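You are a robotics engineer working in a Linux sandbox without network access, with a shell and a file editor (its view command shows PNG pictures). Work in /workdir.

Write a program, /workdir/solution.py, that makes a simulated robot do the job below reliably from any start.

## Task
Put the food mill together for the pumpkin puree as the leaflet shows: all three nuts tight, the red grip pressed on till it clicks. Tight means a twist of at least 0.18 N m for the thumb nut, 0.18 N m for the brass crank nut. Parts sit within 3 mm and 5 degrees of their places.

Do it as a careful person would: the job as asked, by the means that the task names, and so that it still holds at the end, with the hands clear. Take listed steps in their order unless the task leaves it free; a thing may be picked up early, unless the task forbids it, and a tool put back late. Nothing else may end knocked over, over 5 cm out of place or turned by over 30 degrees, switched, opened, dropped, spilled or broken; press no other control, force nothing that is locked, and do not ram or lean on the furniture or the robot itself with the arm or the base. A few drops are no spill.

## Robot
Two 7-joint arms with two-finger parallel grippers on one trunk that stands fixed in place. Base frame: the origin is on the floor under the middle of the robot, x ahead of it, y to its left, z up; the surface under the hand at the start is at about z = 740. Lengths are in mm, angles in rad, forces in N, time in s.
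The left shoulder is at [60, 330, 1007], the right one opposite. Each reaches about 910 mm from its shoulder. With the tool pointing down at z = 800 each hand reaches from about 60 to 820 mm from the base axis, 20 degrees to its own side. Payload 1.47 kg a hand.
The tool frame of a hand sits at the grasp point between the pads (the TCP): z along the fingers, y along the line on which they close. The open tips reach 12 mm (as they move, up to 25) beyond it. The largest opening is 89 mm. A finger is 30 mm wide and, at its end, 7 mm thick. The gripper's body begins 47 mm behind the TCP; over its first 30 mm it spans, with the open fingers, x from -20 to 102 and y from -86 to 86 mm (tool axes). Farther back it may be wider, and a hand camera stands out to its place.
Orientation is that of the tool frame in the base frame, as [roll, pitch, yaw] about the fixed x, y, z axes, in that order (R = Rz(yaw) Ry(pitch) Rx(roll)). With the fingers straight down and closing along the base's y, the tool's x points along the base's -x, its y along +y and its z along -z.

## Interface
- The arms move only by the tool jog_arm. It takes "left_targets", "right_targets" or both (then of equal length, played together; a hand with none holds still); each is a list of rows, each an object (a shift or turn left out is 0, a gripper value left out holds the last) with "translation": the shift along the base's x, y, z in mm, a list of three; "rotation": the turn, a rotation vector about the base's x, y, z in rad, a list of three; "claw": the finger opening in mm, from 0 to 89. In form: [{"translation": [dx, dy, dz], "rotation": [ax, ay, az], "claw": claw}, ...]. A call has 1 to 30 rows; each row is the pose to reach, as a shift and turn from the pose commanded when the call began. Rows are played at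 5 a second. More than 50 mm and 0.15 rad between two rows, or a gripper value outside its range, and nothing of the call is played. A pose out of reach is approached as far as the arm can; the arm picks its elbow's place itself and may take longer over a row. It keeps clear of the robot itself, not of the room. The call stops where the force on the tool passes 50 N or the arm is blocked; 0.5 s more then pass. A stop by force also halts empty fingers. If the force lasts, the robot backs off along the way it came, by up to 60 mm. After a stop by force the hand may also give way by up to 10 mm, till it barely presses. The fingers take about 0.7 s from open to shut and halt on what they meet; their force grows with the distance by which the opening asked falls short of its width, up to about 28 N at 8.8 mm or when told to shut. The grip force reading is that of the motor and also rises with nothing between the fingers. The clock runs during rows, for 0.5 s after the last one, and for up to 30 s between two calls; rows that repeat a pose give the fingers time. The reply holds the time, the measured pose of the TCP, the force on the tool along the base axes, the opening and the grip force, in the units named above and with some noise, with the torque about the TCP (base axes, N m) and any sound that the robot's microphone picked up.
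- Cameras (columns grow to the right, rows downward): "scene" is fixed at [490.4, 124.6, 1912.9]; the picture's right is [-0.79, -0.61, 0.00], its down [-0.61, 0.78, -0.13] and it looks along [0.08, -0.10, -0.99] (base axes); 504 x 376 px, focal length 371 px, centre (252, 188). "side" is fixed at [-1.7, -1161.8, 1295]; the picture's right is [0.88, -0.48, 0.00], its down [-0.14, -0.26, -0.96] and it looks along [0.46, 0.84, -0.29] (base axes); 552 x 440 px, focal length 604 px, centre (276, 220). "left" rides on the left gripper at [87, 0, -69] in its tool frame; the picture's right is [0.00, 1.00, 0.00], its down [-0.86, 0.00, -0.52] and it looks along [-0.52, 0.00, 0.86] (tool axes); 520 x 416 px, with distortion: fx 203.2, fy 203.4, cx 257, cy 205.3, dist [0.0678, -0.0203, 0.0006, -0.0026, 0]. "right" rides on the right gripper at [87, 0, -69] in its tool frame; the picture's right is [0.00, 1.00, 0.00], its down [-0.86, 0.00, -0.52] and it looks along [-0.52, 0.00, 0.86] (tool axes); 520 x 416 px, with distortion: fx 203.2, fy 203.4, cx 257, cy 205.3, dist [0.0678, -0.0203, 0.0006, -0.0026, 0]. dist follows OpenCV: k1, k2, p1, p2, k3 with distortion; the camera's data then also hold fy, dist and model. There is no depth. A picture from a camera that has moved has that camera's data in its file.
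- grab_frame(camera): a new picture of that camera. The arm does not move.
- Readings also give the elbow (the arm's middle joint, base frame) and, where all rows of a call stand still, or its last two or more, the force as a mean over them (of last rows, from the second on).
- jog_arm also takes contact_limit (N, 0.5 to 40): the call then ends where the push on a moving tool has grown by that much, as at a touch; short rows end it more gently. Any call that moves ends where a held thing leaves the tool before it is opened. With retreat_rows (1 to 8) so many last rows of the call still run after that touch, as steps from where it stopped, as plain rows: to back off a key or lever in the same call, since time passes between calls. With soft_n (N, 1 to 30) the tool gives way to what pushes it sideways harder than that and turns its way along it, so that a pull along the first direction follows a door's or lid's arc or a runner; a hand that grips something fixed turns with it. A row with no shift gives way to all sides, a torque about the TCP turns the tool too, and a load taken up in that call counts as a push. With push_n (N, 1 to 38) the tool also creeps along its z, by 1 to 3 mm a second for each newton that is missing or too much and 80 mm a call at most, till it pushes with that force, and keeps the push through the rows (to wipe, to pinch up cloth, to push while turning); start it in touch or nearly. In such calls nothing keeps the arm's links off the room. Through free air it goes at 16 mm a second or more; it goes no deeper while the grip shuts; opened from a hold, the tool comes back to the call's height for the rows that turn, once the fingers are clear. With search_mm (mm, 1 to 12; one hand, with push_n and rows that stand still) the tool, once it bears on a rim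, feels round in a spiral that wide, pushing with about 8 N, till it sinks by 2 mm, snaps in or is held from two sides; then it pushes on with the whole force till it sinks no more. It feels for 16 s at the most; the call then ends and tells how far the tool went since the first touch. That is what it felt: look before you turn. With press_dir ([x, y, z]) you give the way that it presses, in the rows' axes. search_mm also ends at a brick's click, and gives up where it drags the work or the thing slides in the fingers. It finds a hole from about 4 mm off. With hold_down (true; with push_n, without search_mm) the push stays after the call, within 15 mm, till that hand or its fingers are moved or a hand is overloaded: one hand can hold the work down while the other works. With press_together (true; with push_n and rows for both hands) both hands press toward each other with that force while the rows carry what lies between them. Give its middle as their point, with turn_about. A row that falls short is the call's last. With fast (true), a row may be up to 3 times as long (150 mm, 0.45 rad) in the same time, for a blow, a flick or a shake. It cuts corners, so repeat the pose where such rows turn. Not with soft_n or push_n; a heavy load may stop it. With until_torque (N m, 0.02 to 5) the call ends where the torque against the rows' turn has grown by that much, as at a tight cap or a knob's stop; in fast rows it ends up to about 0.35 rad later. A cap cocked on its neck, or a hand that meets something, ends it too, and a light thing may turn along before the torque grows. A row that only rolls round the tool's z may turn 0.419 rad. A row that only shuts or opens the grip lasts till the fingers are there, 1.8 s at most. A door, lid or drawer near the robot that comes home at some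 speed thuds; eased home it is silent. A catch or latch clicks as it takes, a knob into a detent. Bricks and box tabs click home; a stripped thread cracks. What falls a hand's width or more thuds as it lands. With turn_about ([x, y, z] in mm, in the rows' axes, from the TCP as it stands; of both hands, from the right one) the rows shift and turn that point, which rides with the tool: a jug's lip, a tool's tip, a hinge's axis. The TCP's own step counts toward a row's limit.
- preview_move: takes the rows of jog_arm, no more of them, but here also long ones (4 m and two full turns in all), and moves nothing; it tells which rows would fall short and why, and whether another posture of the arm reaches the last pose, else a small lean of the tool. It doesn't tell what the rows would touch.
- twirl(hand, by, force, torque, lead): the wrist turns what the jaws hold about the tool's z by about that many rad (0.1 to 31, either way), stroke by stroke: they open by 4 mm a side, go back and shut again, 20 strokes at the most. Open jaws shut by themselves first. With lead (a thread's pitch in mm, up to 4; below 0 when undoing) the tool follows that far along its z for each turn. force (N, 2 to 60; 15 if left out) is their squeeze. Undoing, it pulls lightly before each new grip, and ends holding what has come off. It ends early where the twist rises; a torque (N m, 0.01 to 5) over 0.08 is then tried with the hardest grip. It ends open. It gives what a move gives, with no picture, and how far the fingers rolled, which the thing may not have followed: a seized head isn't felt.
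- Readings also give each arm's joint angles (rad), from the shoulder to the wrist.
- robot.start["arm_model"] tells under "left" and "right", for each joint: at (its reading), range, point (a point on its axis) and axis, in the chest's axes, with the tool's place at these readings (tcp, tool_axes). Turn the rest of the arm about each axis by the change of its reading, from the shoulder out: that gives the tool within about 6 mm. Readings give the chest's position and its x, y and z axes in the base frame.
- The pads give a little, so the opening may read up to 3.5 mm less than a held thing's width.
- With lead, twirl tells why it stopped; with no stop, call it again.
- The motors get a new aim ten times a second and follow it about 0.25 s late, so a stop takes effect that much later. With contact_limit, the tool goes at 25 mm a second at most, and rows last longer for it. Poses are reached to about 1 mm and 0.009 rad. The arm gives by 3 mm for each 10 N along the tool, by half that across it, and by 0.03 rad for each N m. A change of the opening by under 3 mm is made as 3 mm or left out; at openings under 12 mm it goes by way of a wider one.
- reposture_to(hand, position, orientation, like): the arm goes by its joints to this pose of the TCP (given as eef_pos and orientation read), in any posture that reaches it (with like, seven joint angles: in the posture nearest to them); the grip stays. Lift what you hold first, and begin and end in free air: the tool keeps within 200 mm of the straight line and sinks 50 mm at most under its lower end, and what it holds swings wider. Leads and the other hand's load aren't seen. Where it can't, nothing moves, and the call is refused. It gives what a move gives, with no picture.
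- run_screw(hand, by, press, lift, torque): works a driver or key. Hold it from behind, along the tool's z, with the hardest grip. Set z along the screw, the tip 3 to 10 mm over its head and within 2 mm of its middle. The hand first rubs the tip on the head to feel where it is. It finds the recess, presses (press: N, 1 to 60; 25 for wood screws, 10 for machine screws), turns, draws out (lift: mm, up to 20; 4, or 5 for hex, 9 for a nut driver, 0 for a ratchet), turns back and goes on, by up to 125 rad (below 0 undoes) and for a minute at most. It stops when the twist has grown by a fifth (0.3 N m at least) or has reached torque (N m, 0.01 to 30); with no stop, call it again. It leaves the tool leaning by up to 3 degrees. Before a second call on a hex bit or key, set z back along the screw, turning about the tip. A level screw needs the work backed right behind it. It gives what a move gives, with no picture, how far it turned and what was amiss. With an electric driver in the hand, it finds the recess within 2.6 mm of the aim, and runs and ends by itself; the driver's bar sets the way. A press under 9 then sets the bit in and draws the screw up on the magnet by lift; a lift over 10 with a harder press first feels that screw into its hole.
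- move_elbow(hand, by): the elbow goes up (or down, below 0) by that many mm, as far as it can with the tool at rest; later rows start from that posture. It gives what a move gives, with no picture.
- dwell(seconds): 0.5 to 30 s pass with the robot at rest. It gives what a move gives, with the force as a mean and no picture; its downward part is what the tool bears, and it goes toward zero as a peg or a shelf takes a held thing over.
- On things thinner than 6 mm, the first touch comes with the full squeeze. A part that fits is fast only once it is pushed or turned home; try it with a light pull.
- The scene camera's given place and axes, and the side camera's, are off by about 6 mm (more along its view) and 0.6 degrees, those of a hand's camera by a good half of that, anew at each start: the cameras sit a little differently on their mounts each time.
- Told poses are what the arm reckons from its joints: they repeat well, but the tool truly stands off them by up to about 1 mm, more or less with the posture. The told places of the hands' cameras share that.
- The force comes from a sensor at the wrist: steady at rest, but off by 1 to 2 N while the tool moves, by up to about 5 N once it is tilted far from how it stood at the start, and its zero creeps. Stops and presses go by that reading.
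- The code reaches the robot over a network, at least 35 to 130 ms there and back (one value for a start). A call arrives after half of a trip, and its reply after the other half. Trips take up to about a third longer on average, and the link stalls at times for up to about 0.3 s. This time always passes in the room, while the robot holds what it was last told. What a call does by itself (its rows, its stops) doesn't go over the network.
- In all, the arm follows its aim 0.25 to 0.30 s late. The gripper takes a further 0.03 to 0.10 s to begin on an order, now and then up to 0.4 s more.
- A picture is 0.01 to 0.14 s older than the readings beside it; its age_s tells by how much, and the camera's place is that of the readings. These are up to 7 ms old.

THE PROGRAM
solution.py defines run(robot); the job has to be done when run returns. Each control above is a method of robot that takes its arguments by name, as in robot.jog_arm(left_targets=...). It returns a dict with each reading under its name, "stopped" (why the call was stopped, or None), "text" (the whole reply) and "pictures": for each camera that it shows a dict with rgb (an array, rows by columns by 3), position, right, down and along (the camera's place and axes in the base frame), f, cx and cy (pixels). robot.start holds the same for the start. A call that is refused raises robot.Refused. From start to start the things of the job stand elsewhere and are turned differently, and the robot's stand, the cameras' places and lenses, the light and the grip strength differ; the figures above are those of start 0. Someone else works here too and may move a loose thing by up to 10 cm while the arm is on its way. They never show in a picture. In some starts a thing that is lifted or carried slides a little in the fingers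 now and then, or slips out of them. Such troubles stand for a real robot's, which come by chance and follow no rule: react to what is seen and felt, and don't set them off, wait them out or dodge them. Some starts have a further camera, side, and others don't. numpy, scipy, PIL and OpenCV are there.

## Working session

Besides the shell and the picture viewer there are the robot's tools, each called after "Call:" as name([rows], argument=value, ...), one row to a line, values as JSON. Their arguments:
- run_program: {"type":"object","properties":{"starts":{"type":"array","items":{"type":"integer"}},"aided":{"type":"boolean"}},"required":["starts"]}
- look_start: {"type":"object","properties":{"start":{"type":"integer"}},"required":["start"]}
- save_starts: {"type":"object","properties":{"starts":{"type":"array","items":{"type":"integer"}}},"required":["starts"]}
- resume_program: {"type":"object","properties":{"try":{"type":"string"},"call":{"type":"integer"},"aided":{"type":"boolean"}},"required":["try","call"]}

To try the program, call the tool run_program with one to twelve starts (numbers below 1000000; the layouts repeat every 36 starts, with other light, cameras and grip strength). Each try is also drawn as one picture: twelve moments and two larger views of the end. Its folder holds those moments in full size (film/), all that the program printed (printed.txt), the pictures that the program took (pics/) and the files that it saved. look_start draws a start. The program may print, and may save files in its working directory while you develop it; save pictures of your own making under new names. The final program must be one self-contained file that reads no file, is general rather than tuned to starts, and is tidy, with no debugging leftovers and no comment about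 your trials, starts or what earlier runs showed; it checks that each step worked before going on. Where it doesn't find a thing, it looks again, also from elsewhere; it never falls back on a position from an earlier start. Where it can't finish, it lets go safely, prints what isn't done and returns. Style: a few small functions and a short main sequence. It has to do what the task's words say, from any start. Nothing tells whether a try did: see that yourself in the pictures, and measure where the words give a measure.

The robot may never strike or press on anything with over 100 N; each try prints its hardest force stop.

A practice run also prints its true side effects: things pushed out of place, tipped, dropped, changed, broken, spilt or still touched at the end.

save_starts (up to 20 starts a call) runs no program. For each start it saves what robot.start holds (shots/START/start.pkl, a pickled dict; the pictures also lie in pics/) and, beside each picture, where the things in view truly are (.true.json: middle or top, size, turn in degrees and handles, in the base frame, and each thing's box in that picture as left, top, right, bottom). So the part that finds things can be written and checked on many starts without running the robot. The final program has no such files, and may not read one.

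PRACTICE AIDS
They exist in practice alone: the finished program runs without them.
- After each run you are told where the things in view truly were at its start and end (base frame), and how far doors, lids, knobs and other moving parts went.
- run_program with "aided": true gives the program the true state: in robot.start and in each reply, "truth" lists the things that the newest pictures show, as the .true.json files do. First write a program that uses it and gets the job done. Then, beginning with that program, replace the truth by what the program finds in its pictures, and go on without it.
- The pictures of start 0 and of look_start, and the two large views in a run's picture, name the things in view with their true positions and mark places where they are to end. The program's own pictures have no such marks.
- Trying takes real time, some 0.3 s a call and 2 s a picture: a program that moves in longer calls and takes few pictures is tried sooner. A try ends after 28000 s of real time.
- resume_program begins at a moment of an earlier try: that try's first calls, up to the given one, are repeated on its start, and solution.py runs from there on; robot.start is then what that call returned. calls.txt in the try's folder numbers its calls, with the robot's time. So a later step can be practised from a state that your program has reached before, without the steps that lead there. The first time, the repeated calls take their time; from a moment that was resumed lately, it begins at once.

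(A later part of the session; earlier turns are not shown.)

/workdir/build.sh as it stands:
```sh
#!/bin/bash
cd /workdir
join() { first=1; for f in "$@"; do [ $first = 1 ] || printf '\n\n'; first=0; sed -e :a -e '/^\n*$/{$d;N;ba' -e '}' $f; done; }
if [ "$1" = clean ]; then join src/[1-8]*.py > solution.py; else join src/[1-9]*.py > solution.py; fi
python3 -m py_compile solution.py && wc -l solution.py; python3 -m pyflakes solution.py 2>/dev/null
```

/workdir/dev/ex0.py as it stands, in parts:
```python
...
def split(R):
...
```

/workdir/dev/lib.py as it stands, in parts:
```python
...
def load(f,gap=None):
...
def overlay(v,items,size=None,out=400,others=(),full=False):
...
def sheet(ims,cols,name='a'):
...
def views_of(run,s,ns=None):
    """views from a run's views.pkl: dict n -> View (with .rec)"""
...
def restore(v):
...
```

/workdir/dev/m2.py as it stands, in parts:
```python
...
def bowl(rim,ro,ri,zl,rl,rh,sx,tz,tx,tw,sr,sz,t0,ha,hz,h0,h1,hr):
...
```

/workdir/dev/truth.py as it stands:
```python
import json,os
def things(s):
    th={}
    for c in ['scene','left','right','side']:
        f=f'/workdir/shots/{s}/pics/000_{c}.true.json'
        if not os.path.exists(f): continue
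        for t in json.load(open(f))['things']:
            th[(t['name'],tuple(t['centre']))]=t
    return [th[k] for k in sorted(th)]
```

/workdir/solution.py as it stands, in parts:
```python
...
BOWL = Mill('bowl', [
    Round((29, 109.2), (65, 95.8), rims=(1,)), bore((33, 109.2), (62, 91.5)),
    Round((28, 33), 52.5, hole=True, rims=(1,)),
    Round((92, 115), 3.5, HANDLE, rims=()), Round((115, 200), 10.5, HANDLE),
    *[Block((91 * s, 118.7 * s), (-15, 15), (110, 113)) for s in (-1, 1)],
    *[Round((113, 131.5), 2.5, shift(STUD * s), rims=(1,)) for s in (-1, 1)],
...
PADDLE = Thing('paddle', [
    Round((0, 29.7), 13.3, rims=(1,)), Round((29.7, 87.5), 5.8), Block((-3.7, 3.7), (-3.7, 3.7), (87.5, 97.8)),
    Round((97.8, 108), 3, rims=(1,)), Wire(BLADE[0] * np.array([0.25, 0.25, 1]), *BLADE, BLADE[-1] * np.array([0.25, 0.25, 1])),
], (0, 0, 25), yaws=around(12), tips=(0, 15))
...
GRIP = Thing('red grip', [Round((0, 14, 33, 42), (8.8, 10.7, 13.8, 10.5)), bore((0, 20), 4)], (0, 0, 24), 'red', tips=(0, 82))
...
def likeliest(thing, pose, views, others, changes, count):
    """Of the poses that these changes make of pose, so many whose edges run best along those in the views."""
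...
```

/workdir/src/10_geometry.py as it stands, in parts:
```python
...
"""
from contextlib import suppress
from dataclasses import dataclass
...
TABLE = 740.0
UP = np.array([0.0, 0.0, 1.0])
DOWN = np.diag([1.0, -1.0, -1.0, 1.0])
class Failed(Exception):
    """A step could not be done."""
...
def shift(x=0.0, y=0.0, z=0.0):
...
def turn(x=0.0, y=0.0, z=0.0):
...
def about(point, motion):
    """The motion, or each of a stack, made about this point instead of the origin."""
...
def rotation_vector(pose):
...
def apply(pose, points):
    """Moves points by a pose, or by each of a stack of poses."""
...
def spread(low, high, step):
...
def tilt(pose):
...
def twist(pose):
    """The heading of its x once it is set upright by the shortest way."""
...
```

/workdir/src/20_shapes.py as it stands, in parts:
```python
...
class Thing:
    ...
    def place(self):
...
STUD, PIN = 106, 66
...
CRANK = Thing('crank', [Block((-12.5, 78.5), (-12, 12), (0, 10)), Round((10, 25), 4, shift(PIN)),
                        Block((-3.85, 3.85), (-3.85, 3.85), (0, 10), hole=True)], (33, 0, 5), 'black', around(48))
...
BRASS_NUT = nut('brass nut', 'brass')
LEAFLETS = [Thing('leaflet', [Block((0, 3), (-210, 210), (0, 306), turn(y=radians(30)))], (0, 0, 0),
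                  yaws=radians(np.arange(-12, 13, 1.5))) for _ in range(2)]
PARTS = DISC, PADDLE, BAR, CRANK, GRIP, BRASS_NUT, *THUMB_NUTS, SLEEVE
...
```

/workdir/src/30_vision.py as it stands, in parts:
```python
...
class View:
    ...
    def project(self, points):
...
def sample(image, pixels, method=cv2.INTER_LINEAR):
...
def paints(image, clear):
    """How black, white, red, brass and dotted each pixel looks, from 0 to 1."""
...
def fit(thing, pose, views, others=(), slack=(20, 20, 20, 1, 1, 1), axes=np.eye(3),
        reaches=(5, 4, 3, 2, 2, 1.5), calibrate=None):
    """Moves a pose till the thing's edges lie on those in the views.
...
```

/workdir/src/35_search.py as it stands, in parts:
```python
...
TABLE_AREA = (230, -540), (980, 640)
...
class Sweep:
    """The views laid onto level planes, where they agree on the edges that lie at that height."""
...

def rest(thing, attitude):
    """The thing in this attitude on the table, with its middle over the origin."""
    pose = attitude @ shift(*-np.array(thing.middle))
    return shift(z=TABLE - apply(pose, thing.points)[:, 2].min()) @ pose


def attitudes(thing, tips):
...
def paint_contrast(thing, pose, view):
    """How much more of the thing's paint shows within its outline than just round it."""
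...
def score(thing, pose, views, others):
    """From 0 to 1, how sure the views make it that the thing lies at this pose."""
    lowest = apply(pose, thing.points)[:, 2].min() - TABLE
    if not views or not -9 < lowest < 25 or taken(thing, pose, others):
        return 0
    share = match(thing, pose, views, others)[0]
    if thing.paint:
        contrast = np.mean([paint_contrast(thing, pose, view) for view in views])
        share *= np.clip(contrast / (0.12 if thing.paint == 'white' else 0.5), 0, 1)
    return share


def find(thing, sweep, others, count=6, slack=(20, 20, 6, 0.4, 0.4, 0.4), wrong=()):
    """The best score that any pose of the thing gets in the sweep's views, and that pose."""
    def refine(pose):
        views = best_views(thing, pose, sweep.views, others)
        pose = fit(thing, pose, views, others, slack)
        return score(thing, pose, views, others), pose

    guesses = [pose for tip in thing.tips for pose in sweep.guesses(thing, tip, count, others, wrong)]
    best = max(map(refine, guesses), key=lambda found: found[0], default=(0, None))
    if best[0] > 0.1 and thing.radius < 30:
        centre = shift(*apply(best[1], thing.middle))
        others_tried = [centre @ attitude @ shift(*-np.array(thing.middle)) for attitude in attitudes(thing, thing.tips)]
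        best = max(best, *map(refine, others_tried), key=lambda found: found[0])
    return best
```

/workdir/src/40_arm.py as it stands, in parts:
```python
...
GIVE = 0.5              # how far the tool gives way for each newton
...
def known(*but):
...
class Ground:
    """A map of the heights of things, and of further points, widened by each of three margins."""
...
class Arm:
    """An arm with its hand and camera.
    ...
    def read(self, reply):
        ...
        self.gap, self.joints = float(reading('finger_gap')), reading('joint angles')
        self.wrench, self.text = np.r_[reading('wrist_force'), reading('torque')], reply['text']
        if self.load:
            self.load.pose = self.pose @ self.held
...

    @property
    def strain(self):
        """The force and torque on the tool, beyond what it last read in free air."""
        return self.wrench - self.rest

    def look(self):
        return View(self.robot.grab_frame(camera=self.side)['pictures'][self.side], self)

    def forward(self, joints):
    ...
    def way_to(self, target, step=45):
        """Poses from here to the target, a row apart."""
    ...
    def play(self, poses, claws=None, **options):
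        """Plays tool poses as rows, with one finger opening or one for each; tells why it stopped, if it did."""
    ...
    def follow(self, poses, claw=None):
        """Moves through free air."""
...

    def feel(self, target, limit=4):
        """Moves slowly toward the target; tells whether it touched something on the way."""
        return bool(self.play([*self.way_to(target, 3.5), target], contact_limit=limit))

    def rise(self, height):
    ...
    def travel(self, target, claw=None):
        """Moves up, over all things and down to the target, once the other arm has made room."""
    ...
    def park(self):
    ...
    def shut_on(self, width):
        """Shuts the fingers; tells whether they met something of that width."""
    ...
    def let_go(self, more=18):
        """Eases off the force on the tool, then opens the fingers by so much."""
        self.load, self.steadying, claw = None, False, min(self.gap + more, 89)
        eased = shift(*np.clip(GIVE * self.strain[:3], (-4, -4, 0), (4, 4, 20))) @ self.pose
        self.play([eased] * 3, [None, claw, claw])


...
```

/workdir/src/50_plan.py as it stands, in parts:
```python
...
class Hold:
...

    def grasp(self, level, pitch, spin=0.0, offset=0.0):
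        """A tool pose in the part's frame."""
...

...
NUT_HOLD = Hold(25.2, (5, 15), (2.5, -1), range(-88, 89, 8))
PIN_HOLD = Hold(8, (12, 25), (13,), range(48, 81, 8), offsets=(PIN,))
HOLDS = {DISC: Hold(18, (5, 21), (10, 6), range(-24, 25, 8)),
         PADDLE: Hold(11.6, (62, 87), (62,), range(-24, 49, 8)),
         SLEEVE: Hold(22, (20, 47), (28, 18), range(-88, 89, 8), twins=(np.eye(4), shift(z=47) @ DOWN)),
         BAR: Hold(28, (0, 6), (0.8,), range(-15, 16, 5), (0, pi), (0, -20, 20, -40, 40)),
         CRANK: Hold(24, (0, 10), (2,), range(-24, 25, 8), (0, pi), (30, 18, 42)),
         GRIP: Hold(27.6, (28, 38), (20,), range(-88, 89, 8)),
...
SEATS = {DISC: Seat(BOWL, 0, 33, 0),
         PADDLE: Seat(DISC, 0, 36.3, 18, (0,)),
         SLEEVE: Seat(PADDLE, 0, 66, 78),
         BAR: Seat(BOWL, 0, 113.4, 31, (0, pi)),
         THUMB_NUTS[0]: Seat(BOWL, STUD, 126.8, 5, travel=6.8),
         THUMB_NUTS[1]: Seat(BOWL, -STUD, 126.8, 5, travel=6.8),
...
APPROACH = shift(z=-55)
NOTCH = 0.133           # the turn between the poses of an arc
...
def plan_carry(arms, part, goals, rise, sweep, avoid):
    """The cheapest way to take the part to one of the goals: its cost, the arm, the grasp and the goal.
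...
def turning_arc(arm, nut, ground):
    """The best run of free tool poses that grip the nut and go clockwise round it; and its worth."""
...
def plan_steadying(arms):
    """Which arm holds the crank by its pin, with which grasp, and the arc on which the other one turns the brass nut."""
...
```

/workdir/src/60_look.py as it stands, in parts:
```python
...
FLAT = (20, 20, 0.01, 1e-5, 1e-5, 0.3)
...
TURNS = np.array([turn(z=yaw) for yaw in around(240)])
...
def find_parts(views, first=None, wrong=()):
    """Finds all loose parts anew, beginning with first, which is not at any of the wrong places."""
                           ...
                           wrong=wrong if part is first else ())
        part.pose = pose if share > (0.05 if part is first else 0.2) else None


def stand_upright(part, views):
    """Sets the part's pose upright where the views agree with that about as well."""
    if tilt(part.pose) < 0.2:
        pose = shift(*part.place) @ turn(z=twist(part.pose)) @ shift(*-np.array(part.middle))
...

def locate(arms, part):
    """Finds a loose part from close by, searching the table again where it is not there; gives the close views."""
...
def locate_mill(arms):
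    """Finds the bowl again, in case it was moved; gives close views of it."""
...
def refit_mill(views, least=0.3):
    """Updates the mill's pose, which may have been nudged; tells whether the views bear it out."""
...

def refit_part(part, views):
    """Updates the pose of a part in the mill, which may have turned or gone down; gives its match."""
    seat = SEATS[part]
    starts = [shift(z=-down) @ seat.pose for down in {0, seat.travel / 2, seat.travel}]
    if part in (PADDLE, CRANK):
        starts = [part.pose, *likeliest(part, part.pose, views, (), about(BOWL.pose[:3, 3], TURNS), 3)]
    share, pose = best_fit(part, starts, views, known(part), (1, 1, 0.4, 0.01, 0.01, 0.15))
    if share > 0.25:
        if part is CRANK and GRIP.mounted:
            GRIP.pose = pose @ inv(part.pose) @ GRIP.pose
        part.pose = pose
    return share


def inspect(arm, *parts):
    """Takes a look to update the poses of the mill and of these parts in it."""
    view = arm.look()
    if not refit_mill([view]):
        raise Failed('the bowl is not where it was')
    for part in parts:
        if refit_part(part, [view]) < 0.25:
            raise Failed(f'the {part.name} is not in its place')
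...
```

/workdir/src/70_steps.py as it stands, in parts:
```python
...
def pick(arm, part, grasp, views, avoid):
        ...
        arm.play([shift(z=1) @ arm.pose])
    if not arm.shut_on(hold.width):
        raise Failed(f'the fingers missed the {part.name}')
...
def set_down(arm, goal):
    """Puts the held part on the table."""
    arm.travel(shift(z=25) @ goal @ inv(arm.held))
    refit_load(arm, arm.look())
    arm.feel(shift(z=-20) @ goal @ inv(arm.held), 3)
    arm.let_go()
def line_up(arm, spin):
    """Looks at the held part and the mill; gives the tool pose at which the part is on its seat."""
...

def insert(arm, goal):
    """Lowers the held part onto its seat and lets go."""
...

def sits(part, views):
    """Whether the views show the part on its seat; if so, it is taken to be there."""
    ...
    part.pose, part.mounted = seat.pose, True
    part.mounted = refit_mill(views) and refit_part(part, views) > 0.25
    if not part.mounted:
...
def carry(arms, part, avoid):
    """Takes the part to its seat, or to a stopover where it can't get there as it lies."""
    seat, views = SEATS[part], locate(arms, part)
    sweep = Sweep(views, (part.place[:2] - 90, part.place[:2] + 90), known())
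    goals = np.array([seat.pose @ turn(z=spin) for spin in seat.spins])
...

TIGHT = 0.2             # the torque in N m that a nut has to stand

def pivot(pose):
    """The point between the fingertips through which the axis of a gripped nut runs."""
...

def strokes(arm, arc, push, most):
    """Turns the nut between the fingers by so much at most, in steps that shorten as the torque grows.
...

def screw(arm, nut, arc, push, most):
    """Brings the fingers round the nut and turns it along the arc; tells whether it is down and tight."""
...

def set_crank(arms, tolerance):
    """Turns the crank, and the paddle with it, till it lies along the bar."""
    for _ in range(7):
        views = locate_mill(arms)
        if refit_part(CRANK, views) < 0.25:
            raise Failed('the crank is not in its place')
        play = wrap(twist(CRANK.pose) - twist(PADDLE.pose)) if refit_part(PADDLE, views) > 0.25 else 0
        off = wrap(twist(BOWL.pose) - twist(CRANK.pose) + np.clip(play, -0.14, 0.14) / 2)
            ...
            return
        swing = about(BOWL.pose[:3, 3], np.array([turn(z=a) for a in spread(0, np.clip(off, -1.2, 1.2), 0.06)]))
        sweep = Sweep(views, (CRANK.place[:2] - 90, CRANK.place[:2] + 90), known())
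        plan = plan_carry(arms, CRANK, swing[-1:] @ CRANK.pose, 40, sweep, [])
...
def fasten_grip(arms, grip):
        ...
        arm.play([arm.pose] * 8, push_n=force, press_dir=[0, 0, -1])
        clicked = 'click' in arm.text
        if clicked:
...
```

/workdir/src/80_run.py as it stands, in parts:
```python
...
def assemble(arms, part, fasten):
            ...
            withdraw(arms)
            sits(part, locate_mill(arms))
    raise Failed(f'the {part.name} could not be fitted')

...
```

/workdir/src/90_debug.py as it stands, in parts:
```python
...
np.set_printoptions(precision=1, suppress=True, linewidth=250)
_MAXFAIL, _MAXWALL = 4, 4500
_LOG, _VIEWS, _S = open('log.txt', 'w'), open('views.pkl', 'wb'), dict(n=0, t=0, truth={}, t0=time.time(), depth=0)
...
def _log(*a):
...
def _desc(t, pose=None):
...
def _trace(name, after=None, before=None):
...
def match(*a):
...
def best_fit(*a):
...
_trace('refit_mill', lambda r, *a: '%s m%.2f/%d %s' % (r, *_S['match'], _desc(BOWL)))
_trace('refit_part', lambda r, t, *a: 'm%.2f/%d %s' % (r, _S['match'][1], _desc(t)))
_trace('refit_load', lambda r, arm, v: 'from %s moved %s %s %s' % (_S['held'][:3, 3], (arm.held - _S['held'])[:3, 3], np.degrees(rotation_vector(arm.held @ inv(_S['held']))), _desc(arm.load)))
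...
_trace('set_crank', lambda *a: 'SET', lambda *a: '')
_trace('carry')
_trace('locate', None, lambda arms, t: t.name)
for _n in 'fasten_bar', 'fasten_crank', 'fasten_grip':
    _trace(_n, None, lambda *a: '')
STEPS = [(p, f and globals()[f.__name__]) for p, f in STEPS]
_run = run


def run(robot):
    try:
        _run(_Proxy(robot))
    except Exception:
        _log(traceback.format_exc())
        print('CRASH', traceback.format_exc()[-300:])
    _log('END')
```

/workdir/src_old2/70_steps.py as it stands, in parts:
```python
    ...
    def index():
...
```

```bash
cd /workdir; export OMP_NUM_THREADS=1; grep -H "find .* crank" runs/018_start*/log.txt runs/017_start*/log.txt | awk '$1!~/x/' | sed -E 's/runs.//; s/.log.txt: */ /; s/ +/ /g; s/ t[0-9]+ w[0-9]+//' | awk '$2>60' | cut -c1-120 | head -20; cat > dev/t2.py <<'E'
exec(open('/workdir/dev/lib.py').read())
import re
for f in sorted(glob.glob('/workdir/runs/018_start*/log.txt')):
    s=int(f.split('start')[1].split('/')[0])
    for l in open(f):
        if 'stand_upright crank' in l:
            n=int(l.split()[0]); V=views_of('018',s,range(n-4,n+6)); ks=[k for k in V if k<=n][-2:]; nx=[k for k in V if k>n][0]
            restore(V[nx]); P=CRANK.pose; views=[V[k] for k in ks]; o=known(CRANK)
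            out=[]
            for M in (P,P@about(CRANK.middle,turn(z=pi))):
                M=fit(CRANK,M,views,o,(20,20,6,.4,.4,.4))
                top=apply(M,[(PIN,0,25)]); hole=apply(M,[(0,0,10)])
                out.append('y%.0f t%.0f score %.2f pin %s'%(np.degrees(twist(M)),np.degrees(tilt(M)),score(CRANK,M,views,o),[int(sample(v.image,v.project(top)[None]).mean()) for v in views]))
            print(s,n,out,V[n].rec['truth']['mill crank'][0]['yaw'])
E
python3 dev/t2.py
```

```text
16 384 ['y-175 t2 score 0.62 pin [131, 175]', 'y5 t7 score 0.54 pin [37, 61]'] -176.0
16 407 ['y97 t3 score 0.60 pin [22, 52]', 'y-83 t1 score 0.68 pin [205, 152]'] -83.0
2 336 ['y69 t1 score 0.67 pin [96, 119]', 'y-111 t2 score 0.58 pin [7, 46]'] 69.0
27 401 ['y6 t1 score 0.65 pin [91, 98]', 'y-174 t6 score 0.54 pin [3, 17]'] 6.0
34 419 ['y-5 t1 score 0.56 pin [112, 105]', 'y175 t2 score 0.49 pin [27, 9]'] -5.0
34 439 ['y-5 t2 score 0.58 pin [118, 124]', 'y175 t3 score 0.48 pin [26, 15]'] -5.0
35 420 ['y-20 t13 score 0.59 pin [126, 157]', 'y160 t16 score 0.50 pin [44, 49]'] -21.0
7 320 ['y165 t13 score 0.39 pin [36, 62]', 'y-13 t16 score 0.40 pin [107, 94]'] -12.0
7 341 ['y-15 t13 score 0.57 pin [126, 121]', 'y165 t13 score 0.50 pin [18, 38]'] -16.0
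9 357 ['y-0 t15 score 0.41 pin [27, 47]', 'y179 t17 score 0.54 pin [127, 171]'] 179.0
```

```bash
cd /workdir; cp -r src src_old3; python3 - <<'E'
import re
def sub(f,a,b):
    s=open(f).read(); assert s.count(a)==1,(f,a,s.count(a)); open(f,'w').write(s.replace(a,b))
f='src/35_search.py'
sub(f,"""        share *= np.clip(contrast / (0.12 if thing.paint == 'white' else 0.5), 0, 1)
    return share
""","""        share *= np.clip(contrast / (0.12 if thing.paint == 'white' else 0.5), 0, 1)
    if thing is CRANK:      # the bright top of its pin tells one end from the other
        top = apply(pose, [(PIN, 0, 25)])
        share *= 1 - 0.3 * np.mean([sample(view.paints['black'], view.project(top)[None]) for view in views])
    return share


def lookalikes(thing, pose):
    \"\"\"Other poses at the same place that are easily taken for this one.\"\"\"
    if thing is CRANK:
        return [pose @ about(thing.middle, turn(z=yaw) @ turn(y=dip)) for yaw, dip in product((0, pi), (-0.25, 0, 0.25))]
    return [shift(*apply(pose, thing.middle)) @ attitude @ shift(*-np.array(thing.middle))
            for attitude in attitudes(thing, thing.tips) if thing.radius < 30]
""")
sub(f,"""    if best[0] > 0.1 and thing.radius < 30:
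        centre = shift(*apply(best[1], thing.middle))
        others_tried = [centre @ attitude @ shift(*-np.array(thing.middle)) for attitude in attitudes(thing, thing.tips)]
        best = max(best, *map(refine, others_tried), key=lambda found: found[0])
    return best
""","""    if best[0] > 0.1:
        best = max([best, *map(refine, lookalikes(thing, best[1]))], key=lambda found: found[0])
    return best
""")
sub(f,"""def rest(thing, attitude):
    \"\"\"The thing in this attitude on the table, with its middle over the origin.\"\"\"
    pose = attitude @ shift(*-np.array(thing.middle))
    return shift(z=TABLE - apply(pose, thing.points)[:, 2].min()) @ pose
""","""def on_table(thing, pose):
    \"\"\"The pose, raised as far as it takes to keep the thing out of the table.\"\"\"
    return shift(z=max(TABLE - apply(pose, thing.points)[:, 2].min(), 0)) @ pose


def rest(thing, attitude):
    \"\"\"The thing in this attitude on the table, with its middle over the origin.\"\"\"
    return on_table(thing, attitude @ shift(*-np.array(thing.middle)))
""")
f='src/60_look.py'
sub(f,"if tilt(part.pose) < 0.2:","if tilt(part.pose) < 0.35:")
sub(f,"""                stand_upright(part, views)
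""","""                stand_upright(part, views)
                part.pose = on_table(part, part.pose)
""")
E
cat > dev/t3.py <<'E'
exec(open('/workdir/dev/lib.py').read())
import re
for f in sorted(glob.glob('/workdir/runs/018_start*/log.txt')):
    s=int(f.split('start')[1].split('/')[0])
    for l in open(f):
        m=re.search('stand_upright (crank|brass nut|first thumb nut|second thumb nut)',l)
        if m:
            t=[t for t in PARTS if t.name==m.group(1)][0]
            n=int(l.split()[0]); V=views_of('018',s,range(n-4,n+6)); ks=[k for k in V if k<=n][-2:]; nx=[k for k in V if k>n]
            if not nx: continue
            restore(V[nx[0]]); place=t.place; views=[V[k] for k in ks]; t.pose=None
            sh,t.pose=find(t,Sweep(views,(place[:2]-125,place[:2]+125),known()),known()); t0=np.degrees(tilt(t.pose)); stand_upright(t,views)
            c=apply(t.pose,(33,0,12.5) if t is CRANK else (0,0,7.5))
            T=min(V[n].rec['truth'][{'crank':'mill crank','brass nut':'brass crank nut'}.get(t.name,'thumb nut')],key=lambda x:norm(c-x['centre']))
            print(s,n,t.name[:5],'%.2f y%.0f t%.0f>%.0f'%(sh,np.degrees(twist(t.pose)),t0,np.degrees(tilt(t.pose))),(c-T['centre']).round(1),'true z%d y%d t%d'%(T['centre'][2],T['yaw'],T['tilt']))
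E
python3 dev/t3.py
```

```text
1 140 first 0.77 y-7 t5>0 [ 0.   0.7 -0.6] true z755 y0 t0
1 231 secon 0.77 y-7 t2>0 [-0.4  1.  -1.5] true z747 y-103 t0
1 247 secon 0.78 y9 t1>0 [-0.   0.6 -2.7] true z747 y-102 t0
1 309 secon 0.48 y-19 t89>89 [-0.3 -1.5 -2.2] true z752 y143 t90
12 141 first 0.71 y-1 t1>0 [-0.5  1.9 -3.3] true z747 y-89 t0
12 161 first 0.69 y-1 t2>0 [-0.3  2.  -2.6] true z747 y-89 t0
12 181 first 0.69 y-4 t1>0 [-0.4  1.8 -2. ] true z747 y-89 t0
12 201 first 0.72 y3 t4>0 [-0.1  1.8 -2.8] true z747 y-89 t0
16 186 first 0.75 y-6 t5>0 [ 1.   1.7 -0.8] true z755 y169 t0
16 204 first 0.77 y0 t3>0 [ 0.8  1.2 -1.9] true z755 y169 t0
16 292 secon 0.72 y-2 t13>13 [ 0.7  1.1 -2.6] true z749 y9 t16
16 384 crank 0.63 y-175 t2>0 [-0.4  0.8 -1.9] true z752 y-176 t0
16 407 crank 0.68 y-83 t1>0 [ 0.1 -0.9 -1.5] true z752 y-83 t0
16 460 brass 0.65 y-7 t1>0 [ 1.   1.7 -2.2] true z747 y-50 t0
2 136 first 0.79 y-6 t4>0 [-0.   0.1 -1.4] true z747 y118 t0
2 245 secon 0.70 y-5 t5>0 [-0.9  1.5 -1.3] true z755 y-110 t0
2 336 crank 0.68 y69 t1>0 [-0.5 -0.  -1. ] true z752 y69 t0
2 361 brass 0.49 y5 t2>0 [-0.8  1.7 -1.8] true z747 y-73 t0
23 226 first 0.72 y0 t7>0 [ 1.1  0.2 -1.8] true z755 y83 t0
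23 313 secon 0.74 y-2 t16>0 [ 1.4  0.3 -2.6] true z747 y-13 t0
23 331 secon 0.74 y5 t17>0 [ 1.3  0.3 -2.5] true z747 y-13 t0
27 227 first 0.74 y11 t2>0 [ 1.4  0.2 -1.9] true z747 y-118 t0
27 316 secon 0.75 y1 t16>0 [ 0.7 -0.2 -2.9] true z747 y23 t0
27 401 crank 0.65 y6 t1>0 [ 0.4  0.9 -1.8] true z752 y6 t0
27 424 brass 0.62 y-0 t5>0 [ 1.1 -0.  -1.1] true z755 y56 t0
27 466 brass 0.65 y-0 t8>0 [ 0.7 -0.2 -1.1] true z755 y31 t0
34 135 first 0.74 y-8 t5>0 [ 0.6 -1.5 -1.2] true z755 y143 t0
34 255 secon 0.69 y-6 t42>42 [-0.2 -2.  -0.2] true z750 y-88 t35
34 419 crank 0.56 y-5 t1>0 [ 1.   1.1 -2.2] true z752 y-5 t0
34 439 crank 0.58 y-5 t2>0 [ 1.1  1.2 -1.8] true z752 y-5 t0
34 468 brass 0.69 y7 t11>0 [ 0.6 -1.7 -2.3] true z747 y72 t0
35 181 first 0.74 y-8 t6>0 [ 1.  -2.  -0.6] true z755 y-143 t0
35 281 secon 0.74 y-8 t6>0 [ 1.1 -1.5 -2.9] true z747 y50 t0
35 420 crank 0.59 y-20 t13>13 [-0.8 -0.7 -1.3] true z763 y-21 t13
35 444 brass 0.33 y-14 t2>0 [ 1.3 -1.8 -2.4] true z747 y-145 t0
35 463 brass 0.36 y-4 t16>16 [ 1.8 -4.   0.8] true z747 y-145 t0
35 508 brass 0.45 y15 t14>14 [ 4.  -2.4 -7.2] true z747 y-145 t0
7 136 first 0.76 y3 t1>0 [ 0.5  0.6 -0.9] true z747 y-154 t0
7 227 secon 0.81 y5 t1>0 [-0.2  0.2 -0.7] true z747 y-26 t0
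7 320 crank 0.52 y-12 t15>15 [-0.3 -0.2 -2.4] true z764 y-12 t15
7 341 crank 0.57 y-15 t13>13 [-0.7  0.  -1. ] true z762 y-16 t15
7 364 brass 0.57 y-12 t15>0 [ 0.4 -0.  -4.3] true z747 y10 t0
9 163 first 0.76 y-7 t4>0 [ 0.7  0.2 -1.1] true z755 y-73 t0
9 262 secon 0.76 y10 t0>0 [ 0.4  0.5 -2.5] true z747 y-148 t0
9 357 crank 0.54 y179 t17>17 [-0.9  2.  -2. ] true z766 y179 t17
9 409 brass 0.78 y13 t4>0 [ 0.9 -0.1 -1.3] true z747 y57 t0
```

```bash
cd /workdir; export OMP_NUM_THREADS=1; cat > dev/t1.py <<'E'
exec(open('/workdir/dev/lib.py').read())
V=views_of('018',35,range(440,450)); print(list(V)); ks=list(V)
restore(V[448]); t=BRASS_NUT; views=[V[k] for k in ks if k<=444][-2:]
P=shift(822.5,-284.5,740)
P=fit(t,P,views,(),(5,5,1,1e-4,1e-4,.1)); print(P[:3,3],match(t,P,views),score(t,P,views,known(t)),[paint_contrast(t,P,v) for v in views], [l.pose[:3,3] for l in LEAFLETS if l.pose is not None], [np.degrees(twist(l.pose)) for l in LEAFLETS if l.pose is not None])
sheet([overlay(v,[(t,P)],size=50,out=300) for v in views]+[overlay(V[448],[(t,P)],size=70,out=300)],3)
class R: start=pickle.load(open('/workdir/shots/35/start.pkl','rb'))
arms=[Arm(R,'left'),Arm(R,'right')]
for a in arms: a.wall=700
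for dx in (0,10,20):
    t.pose=shift(dx)@P; seat=SEATS[t]
    sweep = Sweep(views, (t.place[:2] - 90, t.place[:2] + 90), known())
    r=plan_carry(arms,t,np.array([seat.pose @ turn(z=spin) for spin in seat.spins]),30,sweep,[])
    print(r[0], len(r)>1 and [np.degrees(f(t.pose@r[2]@DOWN)) for f in (tilt,twist)])
E
python3 dev/t1.py
```

```text
[442, 444, 448]
[ 823.07 -284.82  738.64] (np.float64(0.6302987664022721), 126) 0.33313424701183275 [0.25152914714032465, 0.27700472404802273] [array([ 781.39, -612.53,  741.5 ]), array([782.74, -10.13, 741.5 ])] [np.float64(-0.3810348293953146), np.float64(-0.9936059325070848)]
1.7741722681404877 [np.float64(31.99999355047455), np.float64(15.02233694270213)]
1.8776734750318165 [np.float64(23.99999422104013), np.float64(30.022336729724906)]
1.975664005258267 [np.float64(31.999994221040048), np.float64(30.022336481067683)]
```

View /workdir/v/a.png

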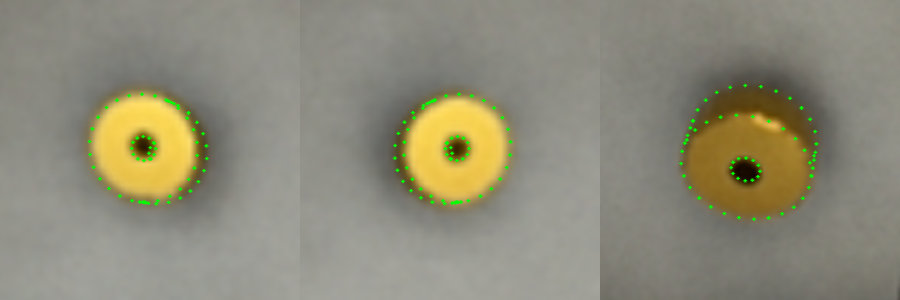

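```bash
cd /workdir; python3 - <<'E'
import re
def sub(f,a,b):
    s=open(f).read(); assert s.count(a)==1,(f,a,s.count(a)); open(f,'w').write(s.replace(a,b))
def between(f,a,b,new):
    s=open(f).read(); i=s.index(a); j=s.index(b,i); open(f,'w').write(s[:i]+new+s[j:])
sub('src/35_search.py',"(0.12 if thing.paint == 'white' else 0.5)","{'white': 0.12, 'brass': 0.25}.get(thing.paint, 0.5)")
f='src/40_arm.py'
sub(f,"""        eased = shift(*np.clip(GIVE * self.strain[:3], (-4, -4, 0), (4, 4, 20))) @ self.pose
        self.play([eased] * 3, [None, claw, claw])""","""        eased = shift(*np.clip(GIVE * self.strain[:3], -5, (5, 5, 20))) @ self.pose
        self.play([eased] * 4, [None, None, claw, claw])""")
sub(f,"""    def feel(self, target, limit=4):
        \"\"\"Moves slowly toward the target; tells whether it touched something on the way.\"\"\"
        return bool(self.play([*self.way_to(target, 3.5), target], contact_limit=limit))""",
"""    def feel(self, target):
        \"\"\"Moves slowly toward the target; tells whether it touched something on the way.\"\"\"
        step = 2 if norm((target - self.pose)[:3, 3]) < 25 else 3.5
        return bool(self.play([*self.way_to(target, step), target], contact_limit=4))""")
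f='src/50_plan.py'
sub(f,"""    def grasp(self, level""","""    @property
    def spare(self):
        \"\"\"How far short of a grasp the fingers may stop.\"\"\"
        return np.clip(self.zone[1] - self.levels[0] - 4, 2.2, 7)

    def grasp(self, level""")
f='src/60_look.py'
between(f,"def refit_part","def inspect",'''def refit_part(part, views):
    """Updates the pose of a part in the mill, which may have turned, dipped or gone down; tells whether it shows there."""
    seat, dips = SEATS[part], (0, 0.1) if part is CRANK else (0,)
    starts = [part.pose] if part in (PADDLE, CRANK) else [shift(z=-down) @ seat.pose for down in {0, seat.travel}]
    if part is CRANK or part is PADDLE and len(views) > 1:
        level = shift(*seat.pose[:3, 3]) @ turn(z=twist(part.pose))
        for dip in dips:
            starts += [*likeliest(part, level @ turn(y=dip), views, (), about(level[:3, 3], TURNS), 3)]
    share, pose = best_fit(part, starts, views, known(part), (1, 1, 0.4 + seat.travel / 5, 0.01, 0.01, 0.02))
    if share < (0.35 if part is CRANK else 0.25):
        return False
    if part is CRANK and GRIP.mounted:
        GRIP.pose = pose @ inv(part.pose) @ GRIP.pose
    part.pose = pose
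    return True


''')
sub(f,"if refit_part(part, [view]) < 0.25:","if not refit_part(part, [view]):")
f='src/70_steps.py'
between(f,"    part.pose = pose\n    if arm.feel(pose","    if not arm.shut_on(hold.width)","""    part.pose = pose = on_table(part, pose)
    touched = arm.feel(pose @ grasp)
    if norm((arm.pose - pose @ grasp)[:3, 3]) > hold.spare + 2 * (not touched):
        avoid.append(arm.pose[:3, 1])
        raise Failed(f'the fingers do not get round the {part.name}')
    if touched:
        arm.play([shift(z=1) @ arm.pose])
""")
sub(f,"inv(arm.held), 3)","inv(arm.held))")
between(f,"def insert","def sits",'''def gauge(arm, target):
    """Sets the held nut off centre on the tip of its thread, to learn how high it sits in the fingers."""
    tip = shift(*4.4 * target[:3, 1] + SEATS[arm.load].entry * UP) @ target
    arm.follow(arm.way_to(shift(z=6) @ tip))
    if arm.feel(shift(z=-6) @ tip):
        arm.held = inv(arm.pose) @ shift(z=tip[2, 3] - arm.pose[2, 3]) @ arm.load.pose
    arm.play(arm.way_to(shift(z=10) @ arm.pose))


def lower(arm, height):
    """Feels down till the tool bears at this height, wiping to and fro on each rim that it meets; tells whether it does."""
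    rim, swing = np.inf, 0.04 * (arm.load is CRANK)
    for way, reach in zip(radians((0, 45, 22, 67, 11, 56, 0)), (2.5, 2.5, 4, 4, 4, 4, 0)):
        if height + 1.8 < arm.pose[2, 3] < rim - 1.2:
            arm.feel(shift(z=height - 7 - arm.pose[2, 3]) @ arm.pose)
            rim = arm.pose[2, 3]
        if arm.pose[2, 3] < height + 1.8 or not reach:
            return height - 6 < arm.pose[2, 3] < height + 1.8
        arm.play([shift(r * cos(a), r * sin(a)) @ about(arm.load.pose[:3, 3], turn(z=swing * r)) @ arm.pose
                  for a in (way, way + pi / 2) for r in reach * np.array([1, 2, 1, 0, -1, -2, -1, 0]) / 2],
                 push_n=4, press_dir=[0, 0, -1])


def insert(arm, goal):
    """Lowers the held part onto its seat and lets go."""
    part = arm.load
    seat = SEATS[part]
    spin, hover = inv(seat.pose) @ goal, shift(z=seat.entry + 6)
    arm.travel(shift(z=max(seat.entry + 25, 125 - seat.height)) @ goal @ inv(arm.held))
    for _ in range(3):
        target = line_up(arm, spin)
        if HOLDS[part] is NUT_HOLD:
            gauge(arm, target)
        else:
            arm.feel(hover @ target)
        target = line_up(arm, spin)
        arm.follow(arm.way_to(hover @ target))
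        if lower(arm, target[2, 3]):
            arm.let_go()
            return
        arm.play(arm.way_to(shift(z=target[2, 3] + seat.entry + 20 - arm.pose[2, 3]) @ arm.pose, 10))
    raise Failed(f'the {part.name} does not go onto its seat')


''')
sub(f,"refit_mill(views) and refit_part(part, views) > 0.25","refit_mill(views) and refit_part(part, views)")
sub(f,"""    seat, views = SEATS[part], locate(arms, part)
""","""    if part is CRANK:
        refit_part(PADDLE, locate_mill(arms))
    seat, views = SEATS[part], locate(arms, part)
""")
between(f,"def strokes","def screw(",'''def strokes(arm, arc, push):
    """Turns the nut between the fingers till it is tight, in short steps once it bears; tells whether it got tight.

    While the nut runs free the hand gives way sideways, lest it drag the mill.
    """
    stride, last = 3 if tilt(arc[0] @ DOWN) < 0.01 else 1, len(arc) - 1
    at, peak, most = len(arc) // 2, 0, 55
    while most > 0 and peak < TIGHT:
        back = shift(*(pivot(arm.pose) - pivot(arc[0]))[:2]) @ arc
        arm.follow([*back[at:0:-stride], back[0]])
        if not arm.shut_on(NUT_HOLD.width):
            raise Failed('the nut is not between the fingers')
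        at = 0
        while at < last and most > 0 and peak < TIGHT:
            free, high = peak < 0.07, pivot(arm.pose)[2] > pivot(arc[0])[2] - 1
            count = min(6 if free else 3, last - at)
            eased = pivot(arm.pose) + GIVE * (arm.strain[:3] * (free, free, 1) - push * high * UP)
            step = shift(*eased - pivot(arc[0])) @ arc[at:at + count + 1]
            if arm.play([*step[stride:-1:stride], step[-1]]):
                raise Failed('the hand was stopped while it turned a nut')
            peak = max(peak, arm.strain[5] + np.cross(arm.pose[:3, 3] - pivot(arm.pose), arm.strain[:3])[2] / 1000)
            at, most = at + count, min(most - count * NOTCH, np.inf if peak < 0.07 else 3.5)
        arm.let_go(12)
    if push > 4:
        arm.shut_on(NUT_HOLD.width)
        for _ in range(4):
            arm.play([about(pivot(arm.pose), turn(z=0.05)) @ arm.pose])
        arm.let_go(12)
    return peak > 0.15


''')
between(f,"def screw(","def set_crank",'''def screw(arm, nut, arc, push):
    """Brings the fingers round the nut and turns it along the arc till it is down and tight."""
    middle = len(arc) // 2
    arm.travel(shift(z=35) @ arc[middle], NUT_HOLD.opening)
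    inspect(arm, nut)
    arc = shift(*(nut.pose[:3, 3] - pivot(arc[0]))[:2]) @ arc
    if arm.feel(arc[middle]):
        raise Failed(f'the fingers do not get round the {nut.name}')
    tight = strokes(arm, arc, push)
    arm.rise(35)
    arm.follow(arm.way_to(shift(z=35) @ arc[middle]))
    inspect(arm, nut)
    if not tight or nut.pose[2, 3] > SEATS[nut].pose[2, 3] - 2:
        raise Failed(f'the {nut.name} did not get tight')


def fasten_bar(arms, nut):
    """Tightens a thumb nut with the arm that has more room round it."""
    ground = Ground(known(nut))
    (worth, arc), arm = max(((turning_arc(arm, nut, ground), arm) for arm in arms), key=lambda plan: plan[0][0])
    if not worth:
        raise Failed(f'no hand can turn the {nut.name}')
    screw(arm, nut, arc, 3)


def fasten_crank(arms, nut):
    """Tightens the brass nut while the other hand holds the crank by its pin."""
    set_crank(arms, 0.15)
    plan = plan_steadying(arms)
    if not plan:
        raise Failed('no hand can hold the crank')
    helper, grasp, arc = plan
    helper.travel(CRANK.pose @ grasp @ APPROACH, 30)
    inspect(helper, CRANK)
    if helper.feel(CRANK.pose @ grasp) or not helper.shut_on(PIN_HOLD.width):
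        raise Failed('the fingers missed the crank')
    helper.steadying = True
    screw(helper.other, nut, arc, 6)
    helper.other.park()
    helper.let_go()
    helper.follow(helper.way_to(helper.pose @ APPROACH, 15))


''')
sub(f,"TIGHT = 0.2 ","TIGHT = 0.22")
sub(f,"if refit_part(CRANK, views) < 0.25:","if not refit_part(CRANK, views):")
sub(f,"if refit_part(PADDLE, views) > 0.25 else 0","if refit_part(PADDLE, views) else 0")
sub(f,"""        swing = about(BOWL.pose[:3, 3], np.array([turn(z=a) for a in spread(0, np.clip(off, -1.2, 1.2), 0.06)]))
""","""        swing = np.array([shift(*CRANK.pose[:3, 3]) @ turn(z=twist(CRANK.pose) + a) @ inv(CRANK.pose)
                          for a in spread(0, np.clip(off, -1.2, 1.2), 0.06)])
""")
sub(f,"clicked = 'click' in arm.text","clicked = re.search('heard:.*(snap|click)', arm.text)")
sub('src/10_geometry.py',"from contextlib","import re\nfrom contextlib")
f='src/80_run.py'
sub(f,"""            sits(part, locate_mill(arms))
""","""            views = locate_mill(arms)
            if part.pose is None or part.pose[2, 3] > TABLE + 28:
                sits(part, views)
""")
f='src/90_debug.py'
sub(f,"'m%.2f/%d %s' % (r, _S['match'][1], _desc(t))","'%s m%.2f/%d %s' % (r, *_S['match'], _desc(t))")
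sub(f,"_trace('carry')","""_trace('carry')
_trace('gauge', lambda r, arm, t: _desc(arm.load, arm.pose @ arm.held))
_play, _strokes = Arm.play, strokes


def strokes(*a):
    _S['turned'] = 0
    try:
        return _strokes(*a)
    finally:
        _S['turned'] = None


def _play2(arm, *a, **k):
    before, shut = arm.pose, arm.gap < 30
    r = _play(arm, *a, **k)
    if _S.get('turned') is not None and shut and arm.gap < 30:
        _S['turned'] -= rotation_vector(arm.pose @ inv(before))[2]
        tq = arm.strain[5] + np.cross(arm.pose[:3, 3] - pivot(arm.pose), arm.strain[:3])[2] / 1000
        if _S['turned'] > 35.5 or tq > 0.06:
            arm.robot.grab_frame(camera=arm.side)
            T = _S['truth']
            if T:
                nut = min(T.get('thumb nut', []) + T.get('brass crank nut', []), key=lambda x: norm(x['centre'] - pivot(arm.pose)))
                _log('TQ %.2f tq %.2f gap %.1f z %.1f nut %d bowl %d %s paddle %d crank %d' % (_S['turned'], tq, arm.gap, pivot(arm.pose)[2], nut['yaw'], T['food mill bowl'][0]['yaw'], T['food mill bowl'][0]['centre'][:2], T['mill paddle'][0]['yaw'], T['mill crank'][0]['yaw']))
    return r


Arm.play = _play2""")
sub(f,"_MAXFAIL, _MAXWALL = 4, 4500","_MAXFAIL, _MAXWALL = 5, 4500")
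E
./build.sh; python3 -c "import ast;ast.parse(open('solution.py').read())"; python3 -m pyflakes solution.py 2>/dev/null | head; grep -n "feel(" src/*.py | grep ", 3)"
```

```text
1736 solution.py
```

```bash
cd /workdir; sed -i 's/arm.play(\[\*step\[stride:-1:stride\], step\[-1\]\])/arm.play([*step[:-1:stride], step[-1]])/' src/70_steps.py; grep -n "step\[" src/70_steps.py; ./build.sh
```

```text
150:            if arm.play([*step[:-1:stride], step[-1]]):
1736 solution.py
```

Call:
run_program(starts=[37,38,43,45,48,52,59,63,70,71,40,46], aided=true)

```text
start 37: the simulator could not run this start; take another

start 38: the program ran to its end; ended at 1359 s after 748 calls; force stops 0; side effects: none; picture: runs/019_start38/film.png
truly, at the start (base frame, mm): food mill bowl middle [627.0, 15.0, 806.0], turned -90.0 degrees; sieve disc middle [538.0, 213.0, 750.0], turned -87.0 degrees; mill paddle middle [631.0, -243.0, 802.0], turned 177.0 degrees; bearing sleeve middle [759.0, -211.0, 750.0], turned 92.0 degrees; cross bar middle [597.0, 385.0, 758.0], turned 6.0 degrees; mill crank middle [711.0, 281.0, 752.0], turned 69.0 degrees; thumb nut middle [454.0, 38.0, 747.0], turned 118.0 degrees; thumb nut middle [483.0, -236.0, 755.0], turned -110.0 degrees; brass crank nut middle [863.0, -291.0, 747.0], turned -74.0 degrees; crank grip middle [643.0, 247.0, 753.0], turned 116.0 degrees; clear panel cover middle [605.0, -395.0, 768.0], turned 0.0 degrees; fuse holder middle [605.0, -810.0, 749.0], turned -90.0 degrees
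truly, at the end (base frame, mm): food mill bowl middle [628.0, 16.0, 806.0], turned -92.0 degrees; sieve disc middle [615.0, -11.0, 784.0], turned -104.0 degrees; mill paddle middle [630.0, -11.0, 830.0], turned -95.0 degrees; bearing sleeve middle [615.0, -9.0, 830.0], turned -44.0 degrees; cross bar middle [615.0, -8.0, 857.0], turned -92.0 degrees; mill crank middle [617.0, -41.0, 876.0], turned -88.0 degrees; thumb nut middle [618.0, 97.0, 867.0], turned 138.0 degrees; thumb nut middle [612.0, -115.0, 867.0], turned 157.0 degrees; brass crank nut middle [615.0, -9.0, 881.0], turned 118.0 degrees; crank grip middle [618.0, -74.0, 896.0], turned 139.0 degrees; clear panel cover middle [605.0, -395.0, 768.0], turned 0.0 degrees; ribbed rest middle [600.0, 360.0, 747.0], turned -84.0 degrees; mill parts board middle [602.0, -223.0, 750.0], turned -88.0 degrees
Trying again: the cross bar does not go onto its seat.
Trying again: the brass nut slipped out of the fingers.

start 43: the simulator could not run this start; take another

start 45: the simulator could not run this start; take another

start 48: the simulator could not run this start; take another

start 52: the simulator could not run this start; take another

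start 59: the simulator could not run this start; take another

start 63: the simulator could not run this start; take another

start 70: the simulator could not run this start; take another

start 71: the program ran to its end; ended at 1266 s after 672 calls; force stops 0; side effects: none; picture: runs/019_start71/film.png
truly, at the start (base frame, mm): food mill bowl middle [469.0, -3.0, 806.0], turned 7.0 degrees; sieve disc middle [607.0, 237.0, 750.0], turned -94.0 degrees; mill paddle middle [454.0, -266.0, 794.0], turned 76.0 degrees; bearing sleeve middle [406.0, -174.0, 763.0], turned -29.0 degrees; cross bar middle [563.0, 409.0, 758.0], turned -9.0 degrees; mill crank middle [462.0, 374.0, 763.0], turned -21.0 degrees; thumb nut middle [717.0, -34.0, 747.0], turned 50.0 degrees; thumb nut middle [655.0, -253.0, 755.0], turned -143.0 degrees; brass crank nut middle [822.0, -283.0, 747.0], turned -145.0 degrees; crank grip middle [692.0, 22.0, 753.0], turned -150.0 degrees; mill parts board middle [615.0, -225.0, 750.0], turned -90.0 degrees; clear panel cover middle [605.0, -395.0, 768.0], turned 0.0 degrees
truly, at the end (base frame, mm): food mill bowl middle [469.0, -6.0, 806.0], turned 6.0 degrees; sieve disc middle [494.0, -16.0, 784.0], turned -119.0 degrees; mill paddle middle [496.0, -1.0, 830.0], turned -3.0 degrees; bearing sleeve middle [495.0, -15.0, 830.0], turned -17.0 degrees; cross bar middle [496.0, -16.0, 857.0], turned 6.0 degrees; mill crank middle [528.0, -12.0, 875.0], turned 6.0 degrees; thumb nut middle [601.0, -4.0, 867.0], turned 31.0 degrees; thumb nut middle [391.0, -27.0, 867.0], turned -134.0 degrees; brass crank nut middle [496.0, -15.0, 881.0], turned -149.0 degrees; crank grip middle [562.0, -8.0, 893.0], turned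 158.0 degrees; ribbed rest middle [561.0, 387.0, 747.0], turned -97.0 degrees; clear panel cover middle [605.0, -395.0, 768.0], turned 0.0 degrees
Trying again: the cross bar slipped out of the fingers.

start 40: the simulator could not run this start; take another

start 46: the simulator could not run this start; take another
```

```bash
cd /workdir; ls -d runs/019*; for d in runs/019_start*; do echo $d $(ls $d | tr '\n' ' '); tail -1 $d/log.txt 2>/dev/null | cut -c1-100; done
```

```text
runs/019_start37
runs/019_start38
runs/019_start40
runs/019_start43
runs/019_start45
runs/019_start46
runs/019_start48
runs/019_start52
runs/019_start59
runs/019_start63
runs/019_start70
runs/019_start71
runs/019_start37 log.txt pics printed.txt solution.py views.pkl
  38 t56 w113  = find_wall 544
runs/019_start38 calls.txt film film.png log.txt pics printed.txt solution.py views.pkl
 748 t1359 w3218  END
runs/019_start40 log.txt pics printed.txt solution.py views.pkl
  37 t55 w181  = find 0.42 brass nut [ 597.8 -155.4  750.1] y-10.8 t88.8 ERR [-1.2  0.6 -1.9] (y-172
runs/019_start43 log.txt pics printed.txt solution.py views.pkl
  38 t56 w132  = find 0.39 sieve disc [434.6  30.  745.6] y-0.0 t2.0 ERR [-2.4  1.  -4.4] (y-70 t0)
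runs/019_start45 log.txt pics printed.txt solution.py views.pkl
  38 t55 w136  = find 0.41 sieve disc [544.2 260.1 749.3] y0.0 t0.3 ERR [ 0.2  1.1 -0.7] (y-92 t0)
runs/019_start46 log.txt pics printed.txt solution.py views.pkl
  38 t56 w133  = find 0.50 sieve disc [641.3 167.8 749.1] y0.0 t0.6 ERR [ 0.3 -0.2 -0.9] (y-90 t0)
runs/019_start48 log.txt pics printed.txt solution.py views.pkl
  37 t51 w118  = find 0.84 leaflet [ 931.3 -559.9  874.5] y0.2 t0.0 ERR [  21.3 -596.9    1.5] (y-92
runs/019_start52 log.txt pics printed.txt solution.py views.pkl
  37 t54 w180  = find 0.82 first thumb nut [ 687.8 -349.8  752.8] y10.7 t2.9 ERR [-1.2  1.2 -2.2] (y
runs/019_start59 log.txt pics printed.txt solution.py views.pkl
  38 t54 w178  = find 0.75 brass nut [ 811.5 -271.2  745.5] y10.6 t8.8 ERR [-1.5 -1.2 -1.5] (y167 t0
runs/019_start63 log.txt pics printed.txt solution.py views.pkl
  37 t57 w135  = find 0.60 sieve disc [529.6 220.2 749. ] y0.0 t0.7 ERR [ 0.6 -1.8 -1. ] (y-96 t0)
runs/019_start70 log.txt pics printed.txt solution.py views.pkl
  38 t57 w173  = find 0.46 red grip [731.8 166.9 749.5] y-1.8 t80.1 ERR [-0.2 -0.1 -3.5] (y-105 t83)
runs/019_start71 calls.txt film film.png log.txt pics printed.txt solution.py views.pkl
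 671 t1266 w3156  END
```

```bash
cd /workdir; free -m; cat /sys/fs/cgroup/memory.max /sys/fs/cgroup/memory.peak /sys/fs/cgroup/memory.events 2>/dev/null; dmesg 2>/dev/null | tail -3; nproc; for s in 37 40 52 38 71; do echo $s $(stat -c %y runs/019_start$s/log.txt | cut -c12-19) $(awk '$1>=36 && $1<=39 {print $3}' runs/019_start$s/log.txt | uniq | tr '\n' ' '); done; echo 018; awk '$1>=36 && $1<=39 {print $3}' runs/018_start1/log.txt | uniq | tr '\n' ' '; cat runs/019_start37/printed.txt; du -sh runs; df -h /workdir | tail -1
export OMP_NUM_THREADS=1; cat > dev/t4.py <<'E'
exec(open('/workdir/dev/lib.py').read())
import resource,time
V=views_of('019',38,range(0,45)); ks=list(V); print(ks)
restore(V[ks[-1]])
for p in PARTS: p.pose=None
views=[V[k] for k in ks[:8]]
for v in views: v.arm.camera_error=[V[k] for k in ks[8:] if V[k].rec['side']==v.rec['side']][-1].arm.camera_error
m=lambda: resource.getrusage(0).ru_maxrss//1024
print(m()); t=time.process_time(); find(BOWL, Sweep(views, TABLE_AREA), [], 3, FLAT); print('bowl',time.process_time()-t,m())
t=time.process_time(); find_parts(views); print('parts',time.process_time()-t,m())
E
python3 dev/t4.py
```

```text
               total        used        free      shared  buff/cache   available
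Mem:            3984         353        3575          13         277        3630
Swap:              0           0           0
2
37 12:24:00 w101 w104 w105 w113
40 12:24:05 w92 w94 w96 w97 w101 w105 w107 w141 w150 w159 w168 w181
52 12:24:04 w88 w90 w92 w94 w96 w99 w133 w137 w145 w157 w164 w180
38 13:15:50 w110 w112 w687 w689 w691 w692 w707 w709 w711 w713 w714 w717 w720 w723 w725 w727
71 13:14:49 w108 w110 w685 w687 w689 w690 w701 w703 w705 w707 w709 w713 w717 w720 w722 w723
018
w103 w106 w110 w114 w121 w125 w190 w200 w207 w215 w225 w240 w254 w265 w295 w297 1.6G	runs
/dev/vda        252G  3.2G   79G   4% /
[4, 6, 8, 10, 15, 17, 19, 21, 24, 26, 28, 33, 35, 37, 40, 42]
276
bowl 2.64341099 342
parts 20.765822147999998 520
```

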